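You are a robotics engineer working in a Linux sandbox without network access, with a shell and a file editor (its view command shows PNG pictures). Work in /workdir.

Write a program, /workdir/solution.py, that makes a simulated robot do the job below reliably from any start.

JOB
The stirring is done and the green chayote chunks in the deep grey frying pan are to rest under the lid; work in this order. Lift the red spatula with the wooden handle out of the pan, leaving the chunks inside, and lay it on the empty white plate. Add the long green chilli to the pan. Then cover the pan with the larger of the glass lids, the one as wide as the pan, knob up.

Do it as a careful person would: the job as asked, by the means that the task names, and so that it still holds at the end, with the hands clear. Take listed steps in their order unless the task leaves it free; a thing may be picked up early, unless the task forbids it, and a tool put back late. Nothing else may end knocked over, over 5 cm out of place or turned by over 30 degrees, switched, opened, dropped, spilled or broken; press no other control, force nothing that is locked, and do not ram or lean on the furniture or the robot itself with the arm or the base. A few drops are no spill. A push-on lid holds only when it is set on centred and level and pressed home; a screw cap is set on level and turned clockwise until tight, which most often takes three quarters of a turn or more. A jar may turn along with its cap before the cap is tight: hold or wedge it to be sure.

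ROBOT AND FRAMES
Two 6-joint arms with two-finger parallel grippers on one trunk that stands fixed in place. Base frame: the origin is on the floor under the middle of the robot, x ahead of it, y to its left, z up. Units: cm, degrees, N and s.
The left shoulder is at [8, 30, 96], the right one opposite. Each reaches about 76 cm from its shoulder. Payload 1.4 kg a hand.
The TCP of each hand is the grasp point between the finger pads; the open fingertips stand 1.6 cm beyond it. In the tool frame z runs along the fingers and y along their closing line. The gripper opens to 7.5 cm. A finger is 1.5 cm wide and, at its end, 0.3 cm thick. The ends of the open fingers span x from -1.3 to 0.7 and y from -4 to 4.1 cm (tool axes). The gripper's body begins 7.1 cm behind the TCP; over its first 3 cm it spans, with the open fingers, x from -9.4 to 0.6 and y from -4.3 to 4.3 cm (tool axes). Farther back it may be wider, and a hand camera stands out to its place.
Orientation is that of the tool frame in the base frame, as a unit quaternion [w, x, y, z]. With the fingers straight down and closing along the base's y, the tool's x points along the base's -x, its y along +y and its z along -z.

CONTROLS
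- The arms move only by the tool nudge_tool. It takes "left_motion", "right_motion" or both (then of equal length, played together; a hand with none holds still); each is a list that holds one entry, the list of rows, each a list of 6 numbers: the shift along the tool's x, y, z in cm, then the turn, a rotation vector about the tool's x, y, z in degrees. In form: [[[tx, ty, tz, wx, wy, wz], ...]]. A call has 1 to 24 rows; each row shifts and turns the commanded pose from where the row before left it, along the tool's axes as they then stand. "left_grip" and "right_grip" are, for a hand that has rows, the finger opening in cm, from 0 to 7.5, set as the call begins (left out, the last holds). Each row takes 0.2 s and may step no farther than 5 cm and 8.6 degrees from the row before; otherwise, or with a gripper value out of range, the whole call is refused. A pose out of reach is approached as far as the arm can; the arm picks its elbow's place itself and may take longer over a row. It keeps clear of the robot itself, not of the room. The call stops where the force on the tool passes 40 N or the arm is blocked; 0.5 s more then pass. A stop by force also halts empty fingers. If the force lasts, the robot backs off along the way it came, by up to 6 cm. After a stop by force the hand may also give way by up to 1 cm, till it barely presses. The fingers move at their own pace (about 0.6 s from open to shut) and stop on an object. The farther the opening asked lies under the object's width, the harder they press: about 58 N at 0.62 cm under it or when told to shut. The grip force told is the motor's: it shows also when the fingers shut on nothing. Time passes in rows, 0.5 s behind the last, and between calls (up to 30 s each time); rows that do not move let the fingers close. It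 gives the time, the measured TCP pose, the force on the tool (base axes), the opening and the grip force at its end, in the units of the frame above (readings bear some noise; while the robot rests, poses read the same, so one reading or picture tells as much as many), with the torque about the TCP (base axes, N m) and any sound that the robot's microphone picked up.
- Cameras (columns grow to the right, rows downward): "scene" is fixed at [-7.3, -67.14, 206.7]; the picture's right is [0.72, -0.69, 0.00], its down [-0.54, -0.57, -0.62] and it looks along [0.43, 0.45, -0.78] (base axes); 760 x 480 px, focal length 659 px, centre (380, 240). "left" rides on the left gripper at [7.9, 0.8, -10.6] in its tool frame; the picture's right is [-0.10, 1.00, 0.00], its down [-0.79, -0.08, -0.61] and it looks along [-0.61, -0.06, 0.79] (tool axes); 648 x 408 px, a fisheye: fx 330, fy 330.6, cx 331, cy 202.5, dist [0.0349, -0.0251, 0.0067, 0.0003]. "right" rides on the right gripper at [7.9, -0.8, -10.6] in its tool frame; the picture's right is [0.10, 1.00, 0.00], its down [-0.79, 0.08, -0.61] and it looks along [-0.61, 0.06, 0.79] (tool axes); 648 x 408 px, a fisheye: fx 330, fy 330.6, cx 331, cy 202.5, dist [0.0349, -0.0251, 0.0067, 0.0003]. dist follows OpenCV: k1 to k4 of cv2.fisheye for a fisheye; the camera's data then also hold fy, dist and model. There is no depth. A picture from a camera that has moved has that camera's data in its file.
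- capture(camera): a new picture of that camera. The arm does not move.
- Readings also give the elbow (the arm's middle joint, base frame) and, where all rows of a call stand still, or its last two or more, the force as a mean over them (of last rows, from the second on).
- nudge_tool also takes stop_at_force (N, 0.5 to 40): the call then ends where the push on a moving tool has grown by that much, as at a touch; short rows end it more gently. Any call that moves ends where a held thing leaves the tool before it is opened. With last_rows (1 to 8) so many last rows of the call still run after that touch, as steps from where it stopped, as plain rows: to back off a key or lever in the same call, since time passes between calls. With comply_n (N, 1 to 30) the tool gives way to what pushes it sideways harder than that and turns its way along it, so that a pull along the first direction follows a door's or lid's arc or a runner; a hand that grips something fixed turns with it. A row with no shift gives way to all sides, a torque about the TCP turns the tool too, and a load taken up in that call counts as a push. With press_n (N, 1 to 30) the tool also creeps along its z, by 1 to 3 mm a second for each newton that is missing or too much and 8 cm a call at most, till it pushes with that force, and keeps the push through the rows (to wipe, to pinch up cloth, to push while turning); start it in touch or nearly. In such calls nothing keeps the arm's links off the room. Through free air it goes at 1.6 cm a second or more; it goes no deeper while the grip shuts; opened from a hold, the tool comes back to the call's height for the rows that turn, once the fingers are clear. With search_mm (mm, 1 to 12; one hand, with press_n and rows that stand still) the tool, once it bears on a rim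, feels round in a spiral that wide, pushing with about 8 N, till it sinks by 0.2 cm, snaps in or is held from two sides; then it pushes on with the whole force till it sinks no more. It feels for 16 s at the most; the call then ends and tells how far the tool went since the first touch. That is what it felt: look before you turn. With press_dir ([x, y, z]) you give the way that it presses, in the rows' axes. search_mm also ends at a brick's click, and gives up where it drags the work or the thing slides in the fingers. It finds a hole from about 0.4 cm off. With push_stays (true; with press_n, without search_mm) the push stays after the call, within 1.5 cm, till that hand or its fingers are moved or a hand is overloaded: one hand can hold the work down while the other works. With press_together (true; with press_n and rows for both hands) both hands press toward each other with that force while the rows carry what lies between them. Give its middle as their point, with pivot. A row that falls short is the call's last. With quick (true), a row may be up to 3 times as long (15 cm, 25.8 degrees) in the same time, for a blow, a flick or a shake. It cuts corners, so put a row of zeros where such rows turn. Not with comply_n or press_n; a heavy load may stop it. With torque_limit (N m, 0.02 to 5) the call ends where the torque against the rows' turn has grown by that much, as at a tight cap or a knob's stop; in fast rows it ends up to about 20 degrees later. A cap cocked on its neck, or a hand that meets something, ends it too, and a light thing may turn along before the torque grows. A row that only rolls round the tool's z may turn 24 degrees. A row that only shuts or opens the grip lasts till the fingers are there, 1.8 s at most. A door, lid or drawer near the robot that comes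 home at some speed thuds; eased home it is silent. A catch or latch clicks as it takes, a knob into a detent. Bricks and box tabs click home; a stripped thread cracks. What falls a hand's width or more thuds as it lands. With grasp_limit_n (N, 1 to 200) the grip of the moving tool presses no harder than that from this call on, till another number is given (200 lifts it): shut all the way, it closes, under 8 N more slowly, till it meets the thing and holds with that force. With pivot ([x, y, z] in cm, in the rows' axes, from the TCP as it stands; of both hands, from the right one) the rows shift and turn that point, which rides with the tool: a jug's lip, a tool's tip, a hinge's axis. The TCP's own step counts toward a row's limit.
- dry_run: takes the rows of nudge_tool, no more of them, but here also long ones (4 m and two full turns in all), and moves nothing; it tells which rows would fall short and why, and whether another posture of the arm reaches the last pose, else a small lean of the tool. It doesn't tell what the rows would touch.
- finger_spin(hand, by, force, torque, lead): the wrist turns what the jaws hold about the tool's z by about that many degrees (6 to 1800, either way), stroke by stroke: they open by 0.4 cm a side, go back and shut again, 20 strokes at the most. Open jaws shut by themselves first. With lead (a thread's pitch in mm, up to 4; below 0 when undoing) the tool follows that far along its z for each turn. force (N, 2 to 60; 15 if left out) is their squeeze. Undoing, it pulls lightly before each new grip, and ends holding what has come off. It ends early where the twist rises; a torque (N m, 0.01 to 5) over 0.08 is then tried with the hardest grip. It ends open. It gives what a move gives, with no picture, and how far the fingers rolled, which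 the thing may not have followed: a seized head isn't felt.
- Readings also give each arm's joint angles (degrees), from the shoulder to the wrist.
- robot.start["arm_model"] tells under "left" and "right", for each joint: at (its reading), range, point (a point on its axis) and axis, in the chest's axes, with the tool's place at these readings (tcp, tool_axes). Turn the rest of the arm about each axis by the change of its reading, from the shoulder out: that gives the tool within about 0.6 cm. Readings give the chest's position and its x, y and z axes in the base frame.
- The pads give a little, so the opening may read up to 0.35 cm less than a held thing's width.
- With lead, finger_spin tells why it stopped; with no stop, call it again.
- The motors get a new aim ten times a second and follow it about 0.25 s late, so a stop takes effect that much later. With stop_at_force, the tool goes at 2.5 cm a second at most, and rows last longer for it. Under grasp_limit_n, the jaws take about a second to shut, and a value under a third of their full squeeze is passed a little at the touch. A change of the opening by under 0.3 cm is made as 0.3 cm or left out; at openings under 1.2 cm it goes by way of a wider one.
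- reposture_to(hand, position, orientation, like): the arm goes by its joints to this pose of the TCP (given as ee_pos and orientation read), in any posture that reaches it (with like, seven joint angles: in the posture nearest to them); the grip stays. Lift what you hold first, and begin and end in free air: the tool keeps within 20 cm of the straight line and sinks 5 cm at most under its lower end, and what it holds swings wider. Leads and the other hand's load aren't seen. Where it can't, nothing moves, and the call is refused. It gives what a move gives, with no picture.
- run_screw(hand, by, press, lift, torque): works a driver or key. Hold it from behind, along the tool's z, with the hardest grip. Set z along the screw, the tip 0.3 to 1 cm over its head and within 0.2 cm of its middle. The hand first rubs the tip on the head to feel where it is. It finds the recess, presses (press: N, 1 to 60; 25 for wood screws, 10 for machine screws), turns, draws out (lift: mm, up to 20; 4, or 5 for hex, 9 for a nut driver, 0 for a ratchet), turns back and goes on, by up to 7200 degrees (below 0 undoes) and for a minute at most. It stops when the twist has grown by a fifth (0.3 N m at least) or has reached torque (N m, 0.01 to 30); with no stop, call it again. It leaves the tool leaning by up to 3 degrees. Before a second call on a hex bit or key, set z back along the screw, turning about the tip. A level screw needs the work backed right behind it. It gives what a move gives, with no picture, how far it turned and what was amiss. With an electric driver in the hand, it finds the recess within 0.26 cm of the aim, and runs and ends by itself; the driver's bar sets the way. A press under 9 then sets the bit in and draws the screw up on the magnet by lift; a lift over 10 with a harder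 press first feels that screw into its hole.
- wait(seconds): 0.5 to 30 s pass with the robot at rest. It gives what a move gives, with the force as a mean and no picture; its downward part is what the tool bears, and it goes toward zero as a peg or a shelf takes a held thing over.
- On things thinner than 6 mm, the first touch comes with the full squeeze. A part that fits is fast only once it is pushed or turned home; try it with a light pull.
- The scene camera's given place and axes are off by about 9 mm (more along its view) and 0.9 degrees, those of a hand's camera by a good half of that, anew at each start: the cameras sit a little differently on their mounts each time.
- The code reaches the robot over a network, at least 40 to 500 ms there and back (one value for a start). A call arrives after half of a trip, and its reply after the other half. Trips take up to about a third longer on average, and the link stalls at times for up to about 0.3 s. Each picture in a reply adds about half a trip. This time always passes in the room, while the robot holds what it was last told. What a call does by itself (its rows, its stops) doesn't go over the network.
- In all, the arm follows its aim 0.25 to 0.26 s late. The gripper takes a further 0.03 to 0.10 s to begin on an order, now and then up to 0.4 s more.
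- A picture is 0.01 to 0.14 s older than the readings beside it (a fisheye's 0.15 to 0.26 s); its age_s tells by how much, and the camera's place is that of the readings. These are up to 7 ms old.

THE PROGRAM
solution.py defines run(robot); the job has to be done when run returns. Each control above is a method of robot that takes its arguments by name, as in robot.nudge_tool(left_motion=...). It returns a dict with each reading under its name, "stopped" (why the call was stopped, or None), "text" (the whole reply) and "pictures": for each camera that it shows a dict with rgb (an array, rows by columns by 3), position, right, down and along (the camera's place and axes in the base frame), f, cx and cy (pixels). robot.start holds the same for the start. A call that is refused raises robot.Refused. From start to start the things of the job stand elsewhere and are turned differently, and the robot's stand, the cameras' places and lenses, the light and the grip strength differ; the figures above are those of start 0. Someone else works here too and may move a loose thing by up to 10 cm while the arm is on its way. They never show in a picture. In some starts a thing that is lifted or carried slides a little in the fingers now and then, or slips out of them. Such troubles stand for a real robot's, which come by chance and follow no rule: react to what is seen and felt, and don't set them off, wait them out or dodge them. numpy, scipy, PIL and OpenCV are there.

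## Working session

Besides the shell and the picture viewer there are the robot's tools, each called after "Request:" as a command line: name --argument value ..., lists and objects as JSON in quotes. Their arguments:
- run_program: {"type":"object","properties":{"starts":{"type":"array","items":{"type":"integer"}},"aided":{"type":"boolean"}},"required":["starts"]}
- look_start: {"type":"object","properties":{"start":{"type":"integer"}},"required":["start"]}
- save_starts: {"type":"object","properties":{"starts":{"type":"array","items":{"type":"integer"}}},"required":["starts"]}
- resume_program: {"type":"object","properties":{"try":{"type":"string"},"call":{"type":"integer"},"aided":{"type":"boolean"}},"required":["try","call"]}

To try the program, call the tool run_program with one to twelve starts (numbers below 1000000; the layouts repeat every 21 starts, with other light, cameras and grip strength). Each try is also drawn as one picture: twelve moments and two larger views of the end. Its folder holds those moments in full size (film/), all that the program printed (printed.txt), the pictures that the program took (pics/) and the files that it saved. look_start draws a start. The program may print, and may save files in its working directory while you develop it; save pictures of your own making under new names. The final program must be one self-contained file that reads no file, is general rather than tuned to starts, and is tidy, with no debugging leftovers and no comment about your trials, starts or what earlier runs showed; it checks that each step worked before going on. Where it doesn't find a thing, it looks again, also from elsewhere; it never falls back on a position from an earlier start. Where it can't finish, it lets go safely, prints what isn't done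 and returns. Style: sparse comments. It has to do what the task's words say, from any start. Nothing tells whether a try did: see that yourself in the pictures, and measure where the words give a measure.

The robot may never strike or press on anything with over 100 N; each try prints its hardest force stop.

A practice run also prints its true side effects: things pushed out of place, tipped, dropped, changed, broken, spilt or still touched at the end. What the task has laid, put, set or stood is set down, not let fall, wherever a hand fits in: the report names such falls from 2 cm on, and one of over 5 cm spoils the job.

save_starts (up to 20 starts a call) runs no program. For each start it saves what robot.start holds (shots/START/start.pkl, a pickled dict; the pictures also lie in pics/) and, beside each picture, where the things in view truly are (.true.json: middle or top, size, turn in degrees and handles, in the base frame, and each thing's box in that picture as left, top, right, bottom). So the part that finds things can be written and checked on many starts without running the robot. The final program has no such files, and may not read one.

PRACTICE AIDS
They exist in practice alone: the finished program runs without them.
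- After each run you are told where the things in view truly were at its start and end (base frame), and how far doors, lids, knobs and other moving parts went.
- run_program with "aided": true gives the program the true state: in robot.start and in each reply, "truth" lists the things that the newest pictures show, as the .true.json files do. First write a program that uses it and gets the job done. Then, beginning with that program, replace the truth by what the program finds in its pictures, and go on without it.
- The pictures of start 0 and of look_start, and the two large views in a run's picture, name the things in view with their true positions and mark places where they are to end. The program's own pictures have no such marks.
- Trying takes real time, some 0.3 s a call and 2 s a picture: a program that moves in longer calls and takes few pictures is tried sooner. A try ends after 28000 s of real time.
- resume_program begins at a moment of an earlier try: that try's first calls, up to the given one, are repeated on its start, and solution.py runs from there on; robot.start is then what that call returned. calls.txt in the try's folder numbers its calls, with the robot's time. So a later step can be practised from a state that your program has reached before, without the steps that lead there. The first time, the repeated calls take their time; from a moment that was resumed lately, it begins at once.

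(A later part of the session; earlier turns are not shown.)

```bash
cd /workdir && ls && cat mk.sh && wc -l src/*.py && cat src/a_core.py
```

```text
dev
mk.sh
pics
runs
shots
solution.py
src
start0
#!/bin/sh
cd /workdir; cat src/a_core.py src/b_see.py src/c_job.py $1 > solution.py; python -c "import solution"; rm -rf __pycache__
  467 src/a_core.py
   70 src/aided.py
  160 src/b_see.py
  424 src/c_job.py
   23 src/exp.py
   33 src/exp_base.py
   83 src/z_dev.py
 1260 total
"""Spatula onto the plate, chilli into the pan, large lid onto the pan. Units: cm, degrees, N."""
import itertools

import cv2
import numpy as np
from scipy.optimize import least_squares
from scipy.spatial import cKDTree
from scipy.spatial.transform import Rotation

UP = np.array([0.0, 0.0, 1.0])

# The robot
SIGN = {"left": 1, "right": -1}
UPPER_ARM, FOREARM, WRIST_LINK, ELBOW_ZERO = 26.4, 25.22, 7.39, 13.75
WRIST_TO_TCP = np.array([4.38, 0.0, 16.65])
JOINT_MIN = np.array([-148, -88, 26, -88, 2, -118])
JOINT_MAX = np.array([173, 118, 175, 88, 178, 118])
AIM_MIN = JOINT_MIN - [0, 0, 7, 0, 0, 0]
PARKED = np.array([-8.0, -25, 82, 80, 90, 0])
GIVE = np.array([0, 0.0035, 0.0060, 0.033, 0, 0])  # degrees for each N cm
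OPEN = 7.5
FINGER_CORNER = np.array([0.7, 0.0, 1.6])
SEEN_TIPS, SEEN_TIP_SPREAD = np.array([0.68, 0.0, 1.28]), 7.7
OFFSET_MEAN = np.array([0, 0.4, 0, 0.5, 0, 0, 0, 0, 0, 0, 0, 0])
OFFSET_SPREAD = np.array([0.3, 0.3, 0.3, 3, 1.5, 3, 0.3, 0.3, 0.3, 0.2, 0.2, 0.2])

# The things; heights are above the thing's foot
USUAL_WORKTOP = 90.0
PAN_RADIUS, PAN_WALL, PAN_HEIGHT, FOOD_HEIGHT = 14.4, 0.4, 7.8, 4.0
LID_RADIUS, LID_SEAT, LID_CLEARANCE, LID_WEIGHT = 14.3, 7.5, 3.5, 10.0
KNOB_RADIUS, KNOB_HEIGHT = 2.25, 6.5
PLATE_RADIUS, PLATE_HEIGHT = 9.95, 1.9
BLADE_TIP, BLADE_MIDDLE, HANDLE_END = -12.6, -8.2, 18.6
CHILLI_RADIUS = 0.95
# Hue, spread of hue, least chroma
COLOURS = {"red": (2, 17, 50), "wood": (32, 13, 50), "food": (60, 16, 30), "green": (115, 30, 18)}


class Unfinished(Exception):
    """A step of the job could not be done."""


class Mishap(Exception):
    """Something went wrong that another attempt may put right."""


# ---------------------------------------------------------------- geometry

def unit(v):
    v = np.asarray(v, float)
    return v / np.maximum(np.linalg.norm(v, axis=-1, keepdims=True), 1e-9)


def cross(a, b):
    return np.array([a[1] * b[2] - a[2] * b[1], a[2] * b[0] - a[0] * b[2], a[0] * b[1] - a[1] * b[0]])


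def rotation(vector):
    return cv2.Rodrigues(np.radians(np.asarray(vector, float)))[0]


def rotation_vector(matrix):
    return Rotation.from_matrix(matrix).as_rotvec(degrees=True)


def heading(yaw):
    return np.array([np.cos(np.radians(yaw)), np.sin(np.radians(yaw)), 0.0])


def yaw_of(v):
    return np.degrees(np.arctan2(v[1], v[0]))


def apart(a, b):
    """Distance as seen from above."""
    return np.linalg.norm(np.asarray(a)[..., :2] - np.asarray(b)[..., :2], axis=-1)


def at_height(point, z):
    return np.array([point[0], point[1], z])


def attitude(yaw, lean, roll=0.0):
    """Tool axes with the fingers leaning from straight down toward yaw, then rolled about that heading."""
    return rotation([0, 0, yaw]) @ rotation([roll, 0, 0]) @ rotation([0, -lean, 0]) @ np.diag([-1.0, 1, -1])


def between(a, b, share):
    return a[0] + share * (b[0] - a[0]), a[1] @ rotation(share * rotation_vector(a[1].T @ b[1]))


def shoulder(side):
    return np.array([6.0, 30.0 * SIGN[side], 96.0])


def forward(side, q):
    sign = SIGN[side]
    out = heading(-sign * q[0])
    normal = cross(UP, out)
    upper, fore, link = (out * np.sin(a) + UP * np.cos(a)
                         for a in np.radians([q[1], q[1] + q[2] - ELBOW_ZERO, q[1] + q[2] + q[3]]))
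    wrist = shoulder(side) + 2 * out + UPPER_ARM * upper + FOREARM * fore + WRIST_LINK * link
    swing = np.radians(sign * (q[4] - 90))
    z = link * np.cos(swing) + normal * np.sin(swing)
    x = rotation(-sign * q[5] * z) @ cross(normal, link)
    axes = np.column_stack([x, cross(z, x), z])
    return wrist + axes @ WRIST_TO_TCP, axes


def inverse(side, position, axes):
    sign = SIGN[side]
    wrist = position - axes @ WRIST_TO_TCP - shoulder(side)
    out = heading(yaw_of(wrist))
    normal = cross(UP, out)
    x, z = axes[:, 0], axes[:, 2]
    link = unit(z - normal * (z @ normal))
    span = wrist - WRIST_LINK * link - 2 * out
    bend = np.arccos(np.clip((span @ span - UPPER_ARM ** 2 - FOREARM ** 2) / (2 * UPPER_ARM * FOREARM), -1, 1))
    lift = np.arctan2(span @ out, span[2]) - np.arctan2(FOREARM * np.sin(bend), UPPER_ARM + FOREARM * np.cos(bend))
    pitch = np.arctan2(link @ out, link[2]) % (2 * np.pi) - lift - bend
    level = cross(normal, link)
    roll = np.arctan2(cross(level, x) @ z, level @ x)
    angles = np.degrees([0, lift, bend, pitch, sign * np.arcsin(z @ normal), -sign * roll])
    return angles + [-sign * yaw_of(wrist), 0, ELBOW_ZERO, -ELBOW_ZERO, 90, 0]


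def joint_margin(q):
    return min((q - JOINT_MIN).min(), (JOINT_MAX - q).min())


def hand_spheres(gap):
    """Spheres (x, y, z, radius; tool frame) that cover the fingers, the gripper and its camera."""
    spheres = [[8.6, 0, -11.6, 2.0], [4, 0, -13, 1.2], [-4.4, 0, -13, 4.0], [-4.4, 0, -18, 4.0]]
    for s in (-1, 1):
        spheres += [[x, s * (gap / 2 + 0.15), 1.4, 0.2] for x in (-1.0, 0.5)]
        spheres += [[x, s * (gap / 2 + 0.6), -2.0, 0.6] for x in (-2.8, -0.5)]
        spheres += [[x, s * (gap / 2 + 1.0), -5.5, 1.0] for x in (-5.5, -1.5)]
        spheres += [[x, s * 3.3, -8.1, 1.0] for x in (-8.4, -5.7, -3.0, -0.4)]
    return np.array(spheres)


def lowest_point(pose, gap=OPEN):
    spheres = hand_spheres(gap)
    return (pose[0][2] + spheres[:, :3] @ pose[1][2] - spheres[:, 3]).min()


# ---------------------------------------------------------------- cameras

class View:
    """A picture with its lens and the best known place of its camera."""

    def __init__(self, picture, arm=None):
        self.rgb = np.ascontiguousarray(picture["rgb"], np.uint8)
        self.grey = cv2.cvtColor(self.rgb, cv2.COLOR_RGB2GRAY)
        self.eye = np.array(picture["position"], float)
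        self.axes = Rotation.from_matrix(np.column_stack([picture[k] for k in ("right", "down", "along")])).as_matrix()
        self.focal = np.array([picture["f"], picture.get("fy", picture["f"])], float)
        self.centre = np.array([picture["cx"], picture["cy"]], float)
        self.fisheye = np.r_[np.asarray(picture["dist"])[::-1], 1] if picture.get("model") == "fisheye" else None
        self.free = np.full(self.grey.shape, 255, np.uint8)
        self.cues = {}
        self.arm = arm
        if arm:
            tool = self.axes @ arm.mount_axes.T
            self.joints = inverse(arm.side, self.eye - tool @ arm.mount, tool)
            self.gap = arm.gap
            self.relocate()

    def relocate(self):
        self.eye, self.axes = self.arm.camera_at(self.joints)
        position, axes = self.arm.pose_at(self.joints)
        half = self.gap / 2
        finger = np.array([[0.9, half - 0.2, 1.6], [0.9, half + 0.5, 1.6], [-1.3, half - 0.2, 1.6],
                           [-1.3, half + 4.2, -6.0], [-2.0, half + 3.0, -8.5], [-7.0, half - 0.2, -7.1]])
        body = np.array([[x, y, z] for x, z in ((-0.6, -6.0), (0.6, -10.5)) for y in (-5.5, 0, 5.5)])
        self.free[:] = 255
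        self.cues = {}
        for part in (finger, finger * [1, -1, 1], body):
            outline = cv2.convexHull(self.project(position + part @ axes.T).astype(np.int32))
            cv2.fillConvexPoly(self.free, outline, 0)

    def project(self, points):
        local = (np.asarray(points, float) - self.eye) @ self.axes
        if self.fisheye is None:
            return local[..., :2] / np.maximum(local[..., 2:], 1e-3) * self.focal + self.centre
        angle = np.arctan2(np.hypot(local[..., 0], local[..., 1]), local[..., 2])
        radius = angle * np.polyval(self.fisheye, np.minimum(angle, 1.5) ** 2)
        return unit(local[..., :2]) * radius[..., None] * self.focal + self.centre

    def local_rays(self, pixels):
        flat = (np.asarray(pixels, float) - self.centre) / self.focal
        if self.fisheye is None:
            return unit(np.concatenate([flat, np.ones_like(flat[..., :1])], -1))
        angle = radius = np.linalg.norm(flat, axis=-1, keepdims=True)
        for _ in range(6):
            angle = radius / np.polyval(self.fisheye, angle ** 2)
        return np.concatenate([unit(flat) * np.sin(angle), np.cos(angle)], -1)

    def rays(self, pixels):
        return self.local_rays(pixels) @ self.axes.T

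    def cue(self, name):
        """For each pixel its light or tint (logarithms), or how well it has one of the COLOURS (0 to 1)."""
        if name not in self.cues:
            rgb = cv2.GaussianBlur(self.rgb.astype(np.float32), (0, 0), 0.8)
            if name == "light":
                image = np.log(rgb.mean(axis=2) + 20)
            elif name == "tint":
                image = np.log(rgb + 20)
            else:
                hue, saturation, value = cv2.split(cv2.cvtColor(white_balanced(rgb), cv2.COLOR_RGB2HSV))
                middle, spread, chroma = COLOURS[name]
                off = np.abs((hue - middle + 180) % 360 - 180) / spread
                image = np.clip(2.5 - 2 * off, 0, 1) * np.clip(1.5 * saturation * value / chroma - 1, 0, 1)
            image[self.free == 0] = np.nan
            self.cues[name] = image.astype(np.float32)
        return self.cues[name]

    def sample(self, cue, points):
        """The cue at a 2-D array of points in the room; NaN outside the picture and behind the fingers."""
        pixels = np.clip(self.project(points), -1e4, 1e4).astype(np.float32)
        return cv2.remap(self.cue(cue), pixels, None, cv2.INTER_LINEAR, borderValue=[np.nan] * 3)


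def white_balanced(rgb):
    pixels = rgb[::4, ::4].reshape(-1, 3)
    low, high = pixels.min(axis=1), pixels.max(axis=1)
    greys = pixels[(low > 90) & (high < 248) & (low > 0.7 * high)]
    return rgb / np.median(greys / greys.mean(axis=1, keepdims=True), axis=0) if len(greys) > 100 else rgb


def find_fingertips(greys):
    """Pixels of the open fingertips: the two peaks of what stays dark in all of a hand's pictures."""
    gripper = np.s_[220:, 150:500]
    bright = np.max([cv2.GaussianBlur(g, (0, 0), 0.7) / (np.quantile(g[gripper], 0.2) + 40) for g in greys], axis=0)
    low, high = np.quantile(bright[gripper], 0.2), np.median(bright[100:220, 180:480])
    for share in (0.4, 0.3, 0.5, 0.2, 0.6):
        dark = cv2.morphologyEx((bright < low + share * (high - low)).astype(np.uint8), cv2.MORPH_OPEN, np.ones((3, 3)))
        labels = cv2.connectedComponents(dark)[1]
        rows, columns = np.nonzero(dark & (np.bincount(labels.ravel())[labels] > 5000))
        middle = columns.mean()
        tips = []
        for side in (columns < middle, columns > middle):
            top = rows[side].min()
            tip, below = (columns[side & (rows >= top + down) & (rows < top + down + 4)] for down in (0, 18))
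            if np.ptp(tip) < 12 and 8 < np.ptp(below) < 30 and abs(tip.mean() - below.mean()) < 12:
                tips.append([tip.mean(), top - 0.5])
        if len(tips) == 2:
            return np.array(tips)
    return None


def match_features(views):
    """For each pair of views that overlap: their indices and the rays to the spots that both show."""
    sift = cv2.SIFT_create(1200, contrastThreshold=0.02)
    features = {}
    for i, view in enumerate(views):
        spots, looks = sift.detectAndCompute(view.grey, cv2.erode(view.free, np.ones((25, 25))))
        if len(spots) > 20:
            rays = view.local_rays(np.array([s.pt for s in spots]) - 0.25)
            features[i] = rays, np.sqrt(looks / looks.sum(axis=1, keepdims=True))
    pairs = []
    for i, j in itertools.combinations(features, 2):
        cost = 1 - features[i][1] @ features[j][1].T
        best, two = cost.argmin(axis=1), np.partition(cost, 1, axis=1)[:, :2]
        good = (two[:, 0] < 0.6 * two[:, 1]) & (cost.argmin(axis=0)[best] == np.arange(len(best)))
        a, b = features[i][0][good], features[j][0][best[good]]
        if len(a) < 15 or np.linalg.norm(views[i].eye - views[j].eye) < 3:
            continue
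        fits = cv2.findEssentialMat(a[:, :2] / a[:, 2:], b[:, :2] / b[:, 2:], np.eye(3), cv2.RANSAC, 0.999, 0.006)[1]
        if fits is not None and fits.sum() >= 12:
            pairs.append((i, j, a[fits[:, 0] > 0], b[fits[:, 0] > 0]))
    return pairs


def calibrate(arms, views):
    """Fit the arms' offsets so that the hand pictures agree. Tells whether they do, for each arm."""
    for arm in arms:
        arm.fit_mount([v for v in views if v.arm is arm])
    pairs = match_features(views)

    def misses():
        cameras = [v.arm.camera_at(v.joints) for v in views]
        for i, j, a, b in pairs:
            base = unit(cameras[j][0] - cameras[i][0])
            a, b = a @ cameras[i][1].T, b @ cameras[j][1].T
            scale = np.sqrt(2.01 - (a @ base) ** 2 - (b @ base) ** 2)
            yield np.cross(a, b) @ base / scale * views[i].focal[0]

    def residuals(x, tolerance):
        for arm, part in zip(arms, x.reshape(len(arms), -1)):
            arm.set_offsets(OFFSET_MEAN + OFFSET_SPREAD * part)
        softened = [np.sign(e) * tolerance * np.sqrt(np.log1p((e / tolerance) ** 2) * 12 / (len(e) + 20))
                    for e in misses()]
        return np.concatenate(softened + [x])

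    x = np.zeros(len(arms) * len(OFFSET_MEAN))
    for tolerance in (15, 4, 1.2):
        x = least_squares(residuals, x, args=(tolerance,), max_nfev=12).x
    residuals(x, 1)
    for view in views:
        view.relocate()
    agreeing = [pair for pair, e in zip(pairs, misses()) if np.median(np.abs(e)) < 1.5]
    return all(sum(arm in (views[i].arm, views[j].arm) for i, j, _, _ in agreeing) >= 4 for arm in arms)


# ---------------------------------------------------------------- arms

class Arm:
    """One arm. Poses are (position, axes) of the true TCP: the readings corrected by the fitted offsets."""

    def __init__(self, robot, side):
        self.robot, self.side = robot, side
        self.read(robot.start)
        self.home = self.aim = self.joints
        self.sag = np.zeros(6)
        self.first_view = View(robot.start["pictures"][side])
        axes = np.array(robot.start["arm_model"][side]["tool_axes"]).T
        self.mount = axes.T @ (self.first_view.eye - self.reading[0])
        self.mount_axes = Rotation.from_matrix(axes.T @ self.first_view.axes).as_matrix()
        self.camera_to_tips = SEEN_TIPS - self.mount
        self.set_offsets(OFFSET_MEAN)

    def read(self, reply):
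        w, x, y, z = reply[self.side + "_orientation"]
        self.reading = np.array(reply[self.side + "_ee_pos"], float), Rotation.from_quat([x, y, z, w]).as_matrix()
        self.joints = inverse(self.side, *self.reading)
        self.gap = reply[self.side + "_finger_gap"]
        self.force = np.array(reply[self.side + "_contact_force"], float)

    def fit_mount(self, views):
        tips = find_fingertips([v.grey for v in [self.first_view] + views])
        if tips is None:
            return
        rays = self.first_view.local_rays(tips) @ self.mount_axes.T
        depths = np.linalg.lstsq(np.column_stack([-rays[0], rays[1]]), [0, SEEN_TIP_SPREAD, 0], rcond=None)[0]
        points = rays * depths[:, None]
        level = np.linalg.norm(points[1] - points[0] - [0, SEEN_TIP_SPREAD, 0]) < 0.35
        if level and np.linalg.norm(self.mount + points.mean(axis=0) - SEEN_TIPS) < 2.2:
            self.camera_to_tips = points.mean(axis=0)

    def set_offsets(self, offsets):
        self.joint_offsets, self.mount_turn = offsets[:6], rotation(offsets[6:9])
        self.shift = forward(self.side, self.home)[0] - forward(self.side, self.home + offsets[:6])[0] + offsets[9:]

    def pose_at(self, joints):
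        position, axes = forward(self.side, joints + self.joint_offsets)
        return position + self.shift, axes

    def camera_at(self, joints):
        position, axes = self.pose_at(joints)
        return (position + axes @ (SEEN_TIPS - self.mount_turn @ self.camera_to_tips),
                axes @ self.mount_turn @ self.mount_axes)

    def joints_for(self, position, axes):
        return inverse(self.side, position - self.shift, axes) - self.joint_offsets

    def reaches(self, position, axes):
        return joint_margin(self.joints_for(position, axes)) >= 3

    def over(self, position, axes, z, leeway=10):
        """The point at height z over position, drawn toward the robot as far as the reach needs."""
        points = (at_height(position, z) - [back, 0, 0] for back in np.arange(0, leeway + 0.1, 0.5))
        return next((point for point in points if self.reaches(point, axes)), None)

    @property
    def pose(self):
        return self.pose_at(self.joints)

    def follow(self, path, grip=None, rest=0, **options):
        """Run through the postures of path, one a row."""
        aims = [self.aim] + [np.clip(q - self.sag, AIM_MIN, JOINT_MAX) for q in path]
        poses = [forward(self.side, q) for q in aims + aims[-1:] * rest]
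        rows = [np.r_[a[1].T @ (b[0] - a[0]), rotation_vector(a[1].T @ b[1])].tolist()
                for a, b in zip(poses, poses[1:])]
        if grip is not None:
            options[self.side + "_grip"] = float(grip)
        for first in range(0, len(rows), 24):
            reply = self.robot.nudge_tool(**{self.side + "_motion": [rows[first:first + 24]]}, **options)
            self.read(reply)
            if reply["stopped"] or "out of reach" in reply["text"]:
                self.aim, self.sag = self.joints, np.zeros(6)
                raise Mishap(reply["stopped"] or f"the {self.side} arm fell short")
        # The next move makes up for what load and friction have left over.
        self.aim = aims[-1]
        self.sag = 0.4 * self.sag + 0.6 * (self.joints - self.aim)

    def eased(self, posture, speed):
        """Postures along posture(0..1) that start and end gently and move at most speed cm a row."""
        fine = [forward(self.side, posture(s)) for s in np.linspace(0, 1, 17)]
        steps = max(max(np.linalg.norm(b[0] - a[0]), np.linalg.norm(rotation_vector(a[1].T @ b[1])) / 1.9)
                    for a, b in zip(fine, fine[1:])) * 16 / speed
        pace = np.ones(1) if steps < 0.4 else np.r_[0.4, np.ones(int(np.ceil(max(steps - 0.8, 0)))), 0.4]
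        return [posture(s) for s in np.cumsum(pace) / pace.sum()]

    def swing(self, joints, floor, **options):
        """Go by the joints, in an arch high enough to keep the hand above floor."""
        start = self.aim + self.sag
        floor = min(floor, lowest_point(self.pose_at(start)), lowest_point(self.pose_at(joints))) - 0.3

        def posture(share):
            return start + share * (joints - start) - [0, arch * np.sin(np.pi * share), 0, 0, 0, 0]

        for arch in range(0, 40, 3):
            if all(lowest_point(self.pose_at(posture(s))) > floor for s in np.linspace(0, 1, 15)):
                break
        self.follow(self.eased(posture, 4.0), **options)

    def move(self, position, axes, speed=2.5, **options):
        start, goal = self.pose_at(self.aim + self.sag), (np.asarray(position, float), axes)

        def posture(share):
            return np.clip(self.joints_for(*between(start, goal, share)), AIM_MIN, JOINT_MAX)

        self.follow(self.eased(posture, speed), **options)

    def settle(self, position, axes, tolerance=0.25, speed=1.2):
        """Move and correct. Gives the distance that is left."""
        for _ in range(4):
            self.move(position, axes, speed)
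            miss = np.linalg.norm(self.pose[0] - position)
            if miss < tolerance:
                break
        return miss

    def re_aim(self, aim):
        """Change what the arm bears, not where it is."""
        start, posture, self.sag = self.aim, self.joints, np.zeros(6)
        self.follow(self.eased(lambda s: start + s * (aim - start), 0.8))
        self.sag = posture - self.aim

    def take_weight(self, newtons):
        height = forward(self.side, self.joints)[0][2]
        levers = np.degrees([height - forward(self.side, self.joints + turn)[0][2] for turn in np.eye(6)])
        self.re_aim(self.joints - newtons * levers * GIVE)

    def grip(self, opening, force=200, rows=7):
        self.follow([], grip=opening, rest=rows, grasp_limit_n=force)

    def capture(self):
        # Pictures lag behind the readings, so the arm first comes to rest.
        self.read(self.robot.wait(seconds=0.5))
        return View(self.robot.capture(camera=self.side)["pictures"][self.side], self)

    def viewpoint(self, target, distance, floor, twist=None, bearing=0.0, slant=0.0, unlike=()):
        """The posture that shows the target from near the wanted direction, but not as the views unlike do."""
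        eye = SEEN_TIPS - self.camera_to_tips
        sight = unit([0, 0, 7] - eye)
        across = unit(cross(sight, [0, 1, 0]))
        frame = np.column_stack([sight, across, cross(sight, across)])
        outward = yaw_of(target - shoulder(self.side))
        best, least = None, np.inf
        for tilt, side in itertools.product(range(5, 80, 5), range(-60, 61, 20)):
            cost = abs(tilt - slant) + 0.1 * abs(side - bearing)
            if cost >= least:
                continue
            gaze = rotation([0, 0, outward + side]) @ rotation([0, 90 - tilt, 0])
            if any(unit(target - view.eye) @ gaze[:, 0] > np.cos(np.radians(22)) for view in unlike):
                continue
            for spin in range(0, 360, 10):
                axes = gaze @ rotation([spin, 0, 0]) @ frame.T
                position = target - distance * gaze[:, 0] - axes @ eye
                q = self.joints_for(position, axes)
                total = cost + (0.03 * np.abs(q - self.joints).sum() if twist is None else 0.5 * abs(q[5] - twist))
                if total < least and joint_margin(q) > 3 and lowest_point((position, axes)) > floor:
                    best, least = q, total
        return best
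```

```bash
cd /workdir && cat src/b_see.py
```

```text
# ---------------------------------------------------------------- finding things
# A thing's place is (x, y, z, yaw, pitch). Round things have their origin under their middle;
# the spatula and the chilli have it where they balance, with x toward the handle's end or the stem.

def circle(radius, z, count):
    angles = np.linspace(0, 2 * np.pi, count, endpoint=False)
    return np.column_stack([radius * np.cos(angles), radius * np.sin(angles), np.full(count, z)])


def round_edge(cue, contrast, radius, z, count):
    return cue, contrast, circle(radius, z, count), circle(1, 0, count)


def long_edge(cue, contrast, stations, half_widths, ends, z=0.0):
    points = [[x, s * w, z] for x, w in zip(stations, half_widths) for s in (-1, 1)]
    normals = [[0, s, 0] for _ in stations for s in (-1, 1)]
    points += [[x, y, z] for x, y in ends]
    normals += [[np.sign(x - np.mean(stations)), 0, 0] for x, _ in ends]
    return cue, contrast, np.array(points, float), np.array(normals, float)


# Each edge of an outline: the cue, its typical step from outside to inside, points and outward normals.
OUTLINES = {
    "pan": [round_edge("light", -0.4, PAN_RADIUS, PAN_HEIGHT, 48),
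            round_edge("light", -0.15, PAN_RADIUS - PAN_WALL, PAN_HEIGHT, 48)],
    "plate": [round_edge("light", 0.05, PLATE_RADIUS, PLATE_HEIGHT, 48)],
    "lid": [round_edge("light", -0.4, KNOB_RADIUS, KNOB_HEIGHT, 20), round_edge("light", -0.1, LID_RADIUS, 0.7, 30)],
    "spatula": [long_edge("red", 0.7, np.linspace(-11.5, -6, 6), [2.55] * 6,
                          [(x, y) for x in (BLADE_TIP + 0.1, -3.85) for y in (-1, 0, 1)]),
                long_edge("wood", 0.7, np.linspace(-3, 15, 13), np.linspace(0.65, 1.2, 13), [(HANDLE_END, 0)])],
    "chilli": [long_edge("green", 0.7, np.linspace(-6, 3, 10), [0.3, 0.45, 0.58, 0.68, 0.77, 0.85, 0.9, 0.9, 0.88, 0.82],
                         [(-6.9, 0), (3.7, -0.4), (3.7, 0.4)])],
}
KNOB = [round_edge("tint", 0.35, KNOB_RADIUS, KNOB_HEIGHT, 32)]
PAN_HANDLE = [long_edge("light", -0.4, np.linspace(22, 33, 8), [1.6] * 8, [(35.5, 0)], z=9.0)]
LEAST_AGREEMENT = {"pan": 0.25, "plate": 0.3, "lid": 0.2, "spatula": 0.35, "chilli": 0.25}


def placed(points, places):
    """Points of a thing's own frame in the room, for one place or an array of them."""
    places = np.asarray(places, float)
    turns = Rotation.from_euler("ZY", places[..., 3:] * [1, -1], degrees=True).as_matrix()
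    return places[..., None, :3] + np.asarray(points, float) @ np.swapaxes(turns, -1, -2)


def grid(*axes):
    return np.stack(np.meshgrid(*axes, indexing="ij"), -1).astype(float)


def agreement(views, outline, places, width):
    """How well the views show the outline at each of the places: near 1 for a clear edge all round."""
    if len(places) > 4000:
        return np.concatenate([agreement(views, outline, half, width) for half in np.array_split(places, 2)])
    total, count = np.zeros(len(places)), np.zeros(len(places))
    for cue, contrast, points, normals in outline:
        inside, outside = placed(points - width * normals, places), placed(points + width * normals, places)
        for view in views:
            inner, outer = view.sample(cue, inside), view.sample(cue, outside)
            if cue == "tint":
                # Any change of colour counts, if the thing itself is plain.
                changes = np.linalg.norm([outer - inner, view.sample(cue, 2 * inside - outside) - inner], axis=-1)
                steps = np.subtract(*np.tanh(changes / contrast))
            else:
                steps = np.tanh((inner - outer) / contrast)
            if cue == "light":
                # A thing has much the same shade all along its edge.
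                shade = np.take_along_axis(np.sort(inner), np.isfinite(inner).sum(axis=1, keepdims=True) // 2, 1)
                steps /= 1 + ((inner - shade) / (0.1 + abs(contrast))) ** 2
            total += np.nansum(steps, axis=1)
            count += np.isfinite(steps).sum(axis=1)
    size = sum(len(edge[2]) for edge in outline)
    return total / np.maximum(count, size * min(0.5 * len(views), 1.5))


def refine(views, outline, place, steps):
    """The place nearby that the views agree with best. A step of zero keeps that coordinate."""
    moves = grid(*[[0, -s, s] if s else [0] for s in steps]).reshape(-1, 5)
    for scale, width in ((1, 0.6), (0.5, 0.35), (0.25, 0.2), (0.12, 0.15)):
        for _ in range(5):
            best = agreement(views, outline, place + scale * moves, width).argmax()
            place = place + scale * moves[best]
            if best == 0:
                break
    return place, agreement(views, outline, place[None], 0.35)[0]


def best_fit(views, outline, guesses, steps):
    scores, fits = agreement(views, outline, guesses, 0.6), []
    while len(fits) < 3 and len(guesses):
        best = guesses[scores.argmax()]
        fits.append(refine(views, outline, best, steps))
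        others = np.linalg.norm(guesses[:, :3] - best[:3], axis=1) > 2
        guesses, scores = guesses[others], scores[others]
    return max(fits, key=lambda fit: fit[1])


def colour_peaks(views, colours, size, xs, ys, levels):
    """On each level, the middle of the patch where the views show most of the colours, by their weights."""
    peaks = []
    for z in levels:
        points = grid(xs, ys, [z])[:, :, 0]
        seen = np.array([sum(weight * view.sample(cue, points) for cue, weight in colours.items()) for view in views])
        plan = np.nansum(seen, axis=0) / (np.isfinite(seen).sum(axis=0) + 1)
        peaks.append(points.reshape(-1, 3)[cv2.GaussianBlur(plan, (0, 0), size / (xs[1] - xs[0])).argmax()])
    return np.array(peaks)


def clutter(views, points):
    """How much the views show on a 2-D array of points that is not plain surface."""
    light = np.array([view.sample("light", points) for view in views])
    edges = np.hypot(*np.gradient(light, axis=(1, 2)))
    return np.nansum(np.clip(edges / 0.02 - 0.7, 0, 1)) / max(np.isfinite(edges).sum(), 1)


def shift_between(before, after, middle, radius):
    """How far what lies round middle has been moved between two pictures of the scene camera."""
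    span, cell = 12, 0.25

    def edges(view, half):
        offsets = np.arange(-half, half + cell / 2, cell)
        light = view.sample("light", middle + grid(offsets, offsets, [0])[:, :, 0])
        return np.nan_to_num(np.tanh(np.dstack(np.gradient(light)) / 0.05)).astype(np.float32)

    match = cv2.matchTemplate(edges(after, radius + span), edges(before, radius), cv2.TM_CCORR)
    return np.array(np.unravel_index(match.argmax(), match.shape)) * cell - span


def shown_at(name, view, place):
    """Whether the view shows the thing at about that place, rather than beside it."""
    offsets = np.arange(-7, 7.1, 0.25)
    places = place + grid(offsets, offsets, [0], [0], [0]).reshape(-1, 5)
    scores = agreement([view], OUTLINES[name], places, 0.35)
    return scores[apart(places, place) < 1.3].max() >= max(LEAST_AGREEMENT[name], 0.95 * scores.max())


def find(name, views, around, span, levels):
    """The best place for the thing within span of a point and near one of the levels, and its agreement."""
    xs, ys = (np.arange(middle - span, middle + span + 0.5) for middle in around[:2])
    steps = [0.5, 0.5, 0.5 if len(levels) > 1 else 0, 0, 0]
    if name in ("spatula", "chilli"):
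        colour, size, middle, turns, pitches = {
            "spatula": ("red", 2, BLADE_MIDDLE, range(0, 360, 3), range(-10, 41, 5)),
            "chilli": ("green", 1.5, 0, range(0, 360, 8), range(-15, 16, 15))}[name]
        peaks = colour_peaks(views, {colour: 1}, size, xs, ys, levels)
        guesses = np.concatenate([grid(*peak[:, None], turns, pitches).reshape(-1, 5) for peak in peaks])
        guesses[:, :3] = placed([[-middle, 0, 0]], guesses)[:, 0]
        steps[3:] = turns.step, turns.step
    else:
        guesses = grid(xs, ys, levels, [0], [0]).reshape(-1, 5)
    place, score = best_fit(views, OUTLINES[name], guesses, steps)
    if name == "lid":
        # The glass's edge tells the lid's size, but only the knob is sharp enough to place it.
        nearby = place + grid(*[np.arange(-2, 2.1, 0.5)] * 2, range(-1, 6), [0], [0]).reshape(-1, 5)
        place = best_fit(views, KNOB, nearby, steps)[0]
    if name == "pan":
        turned = grid(*place[:3, None], range(0, 360, 2), [0]).reshape(-1, 5)
        place = turned[agreement(views, PAN_HANDLE, turned, 1.0).argmax()]
    return place, score
```

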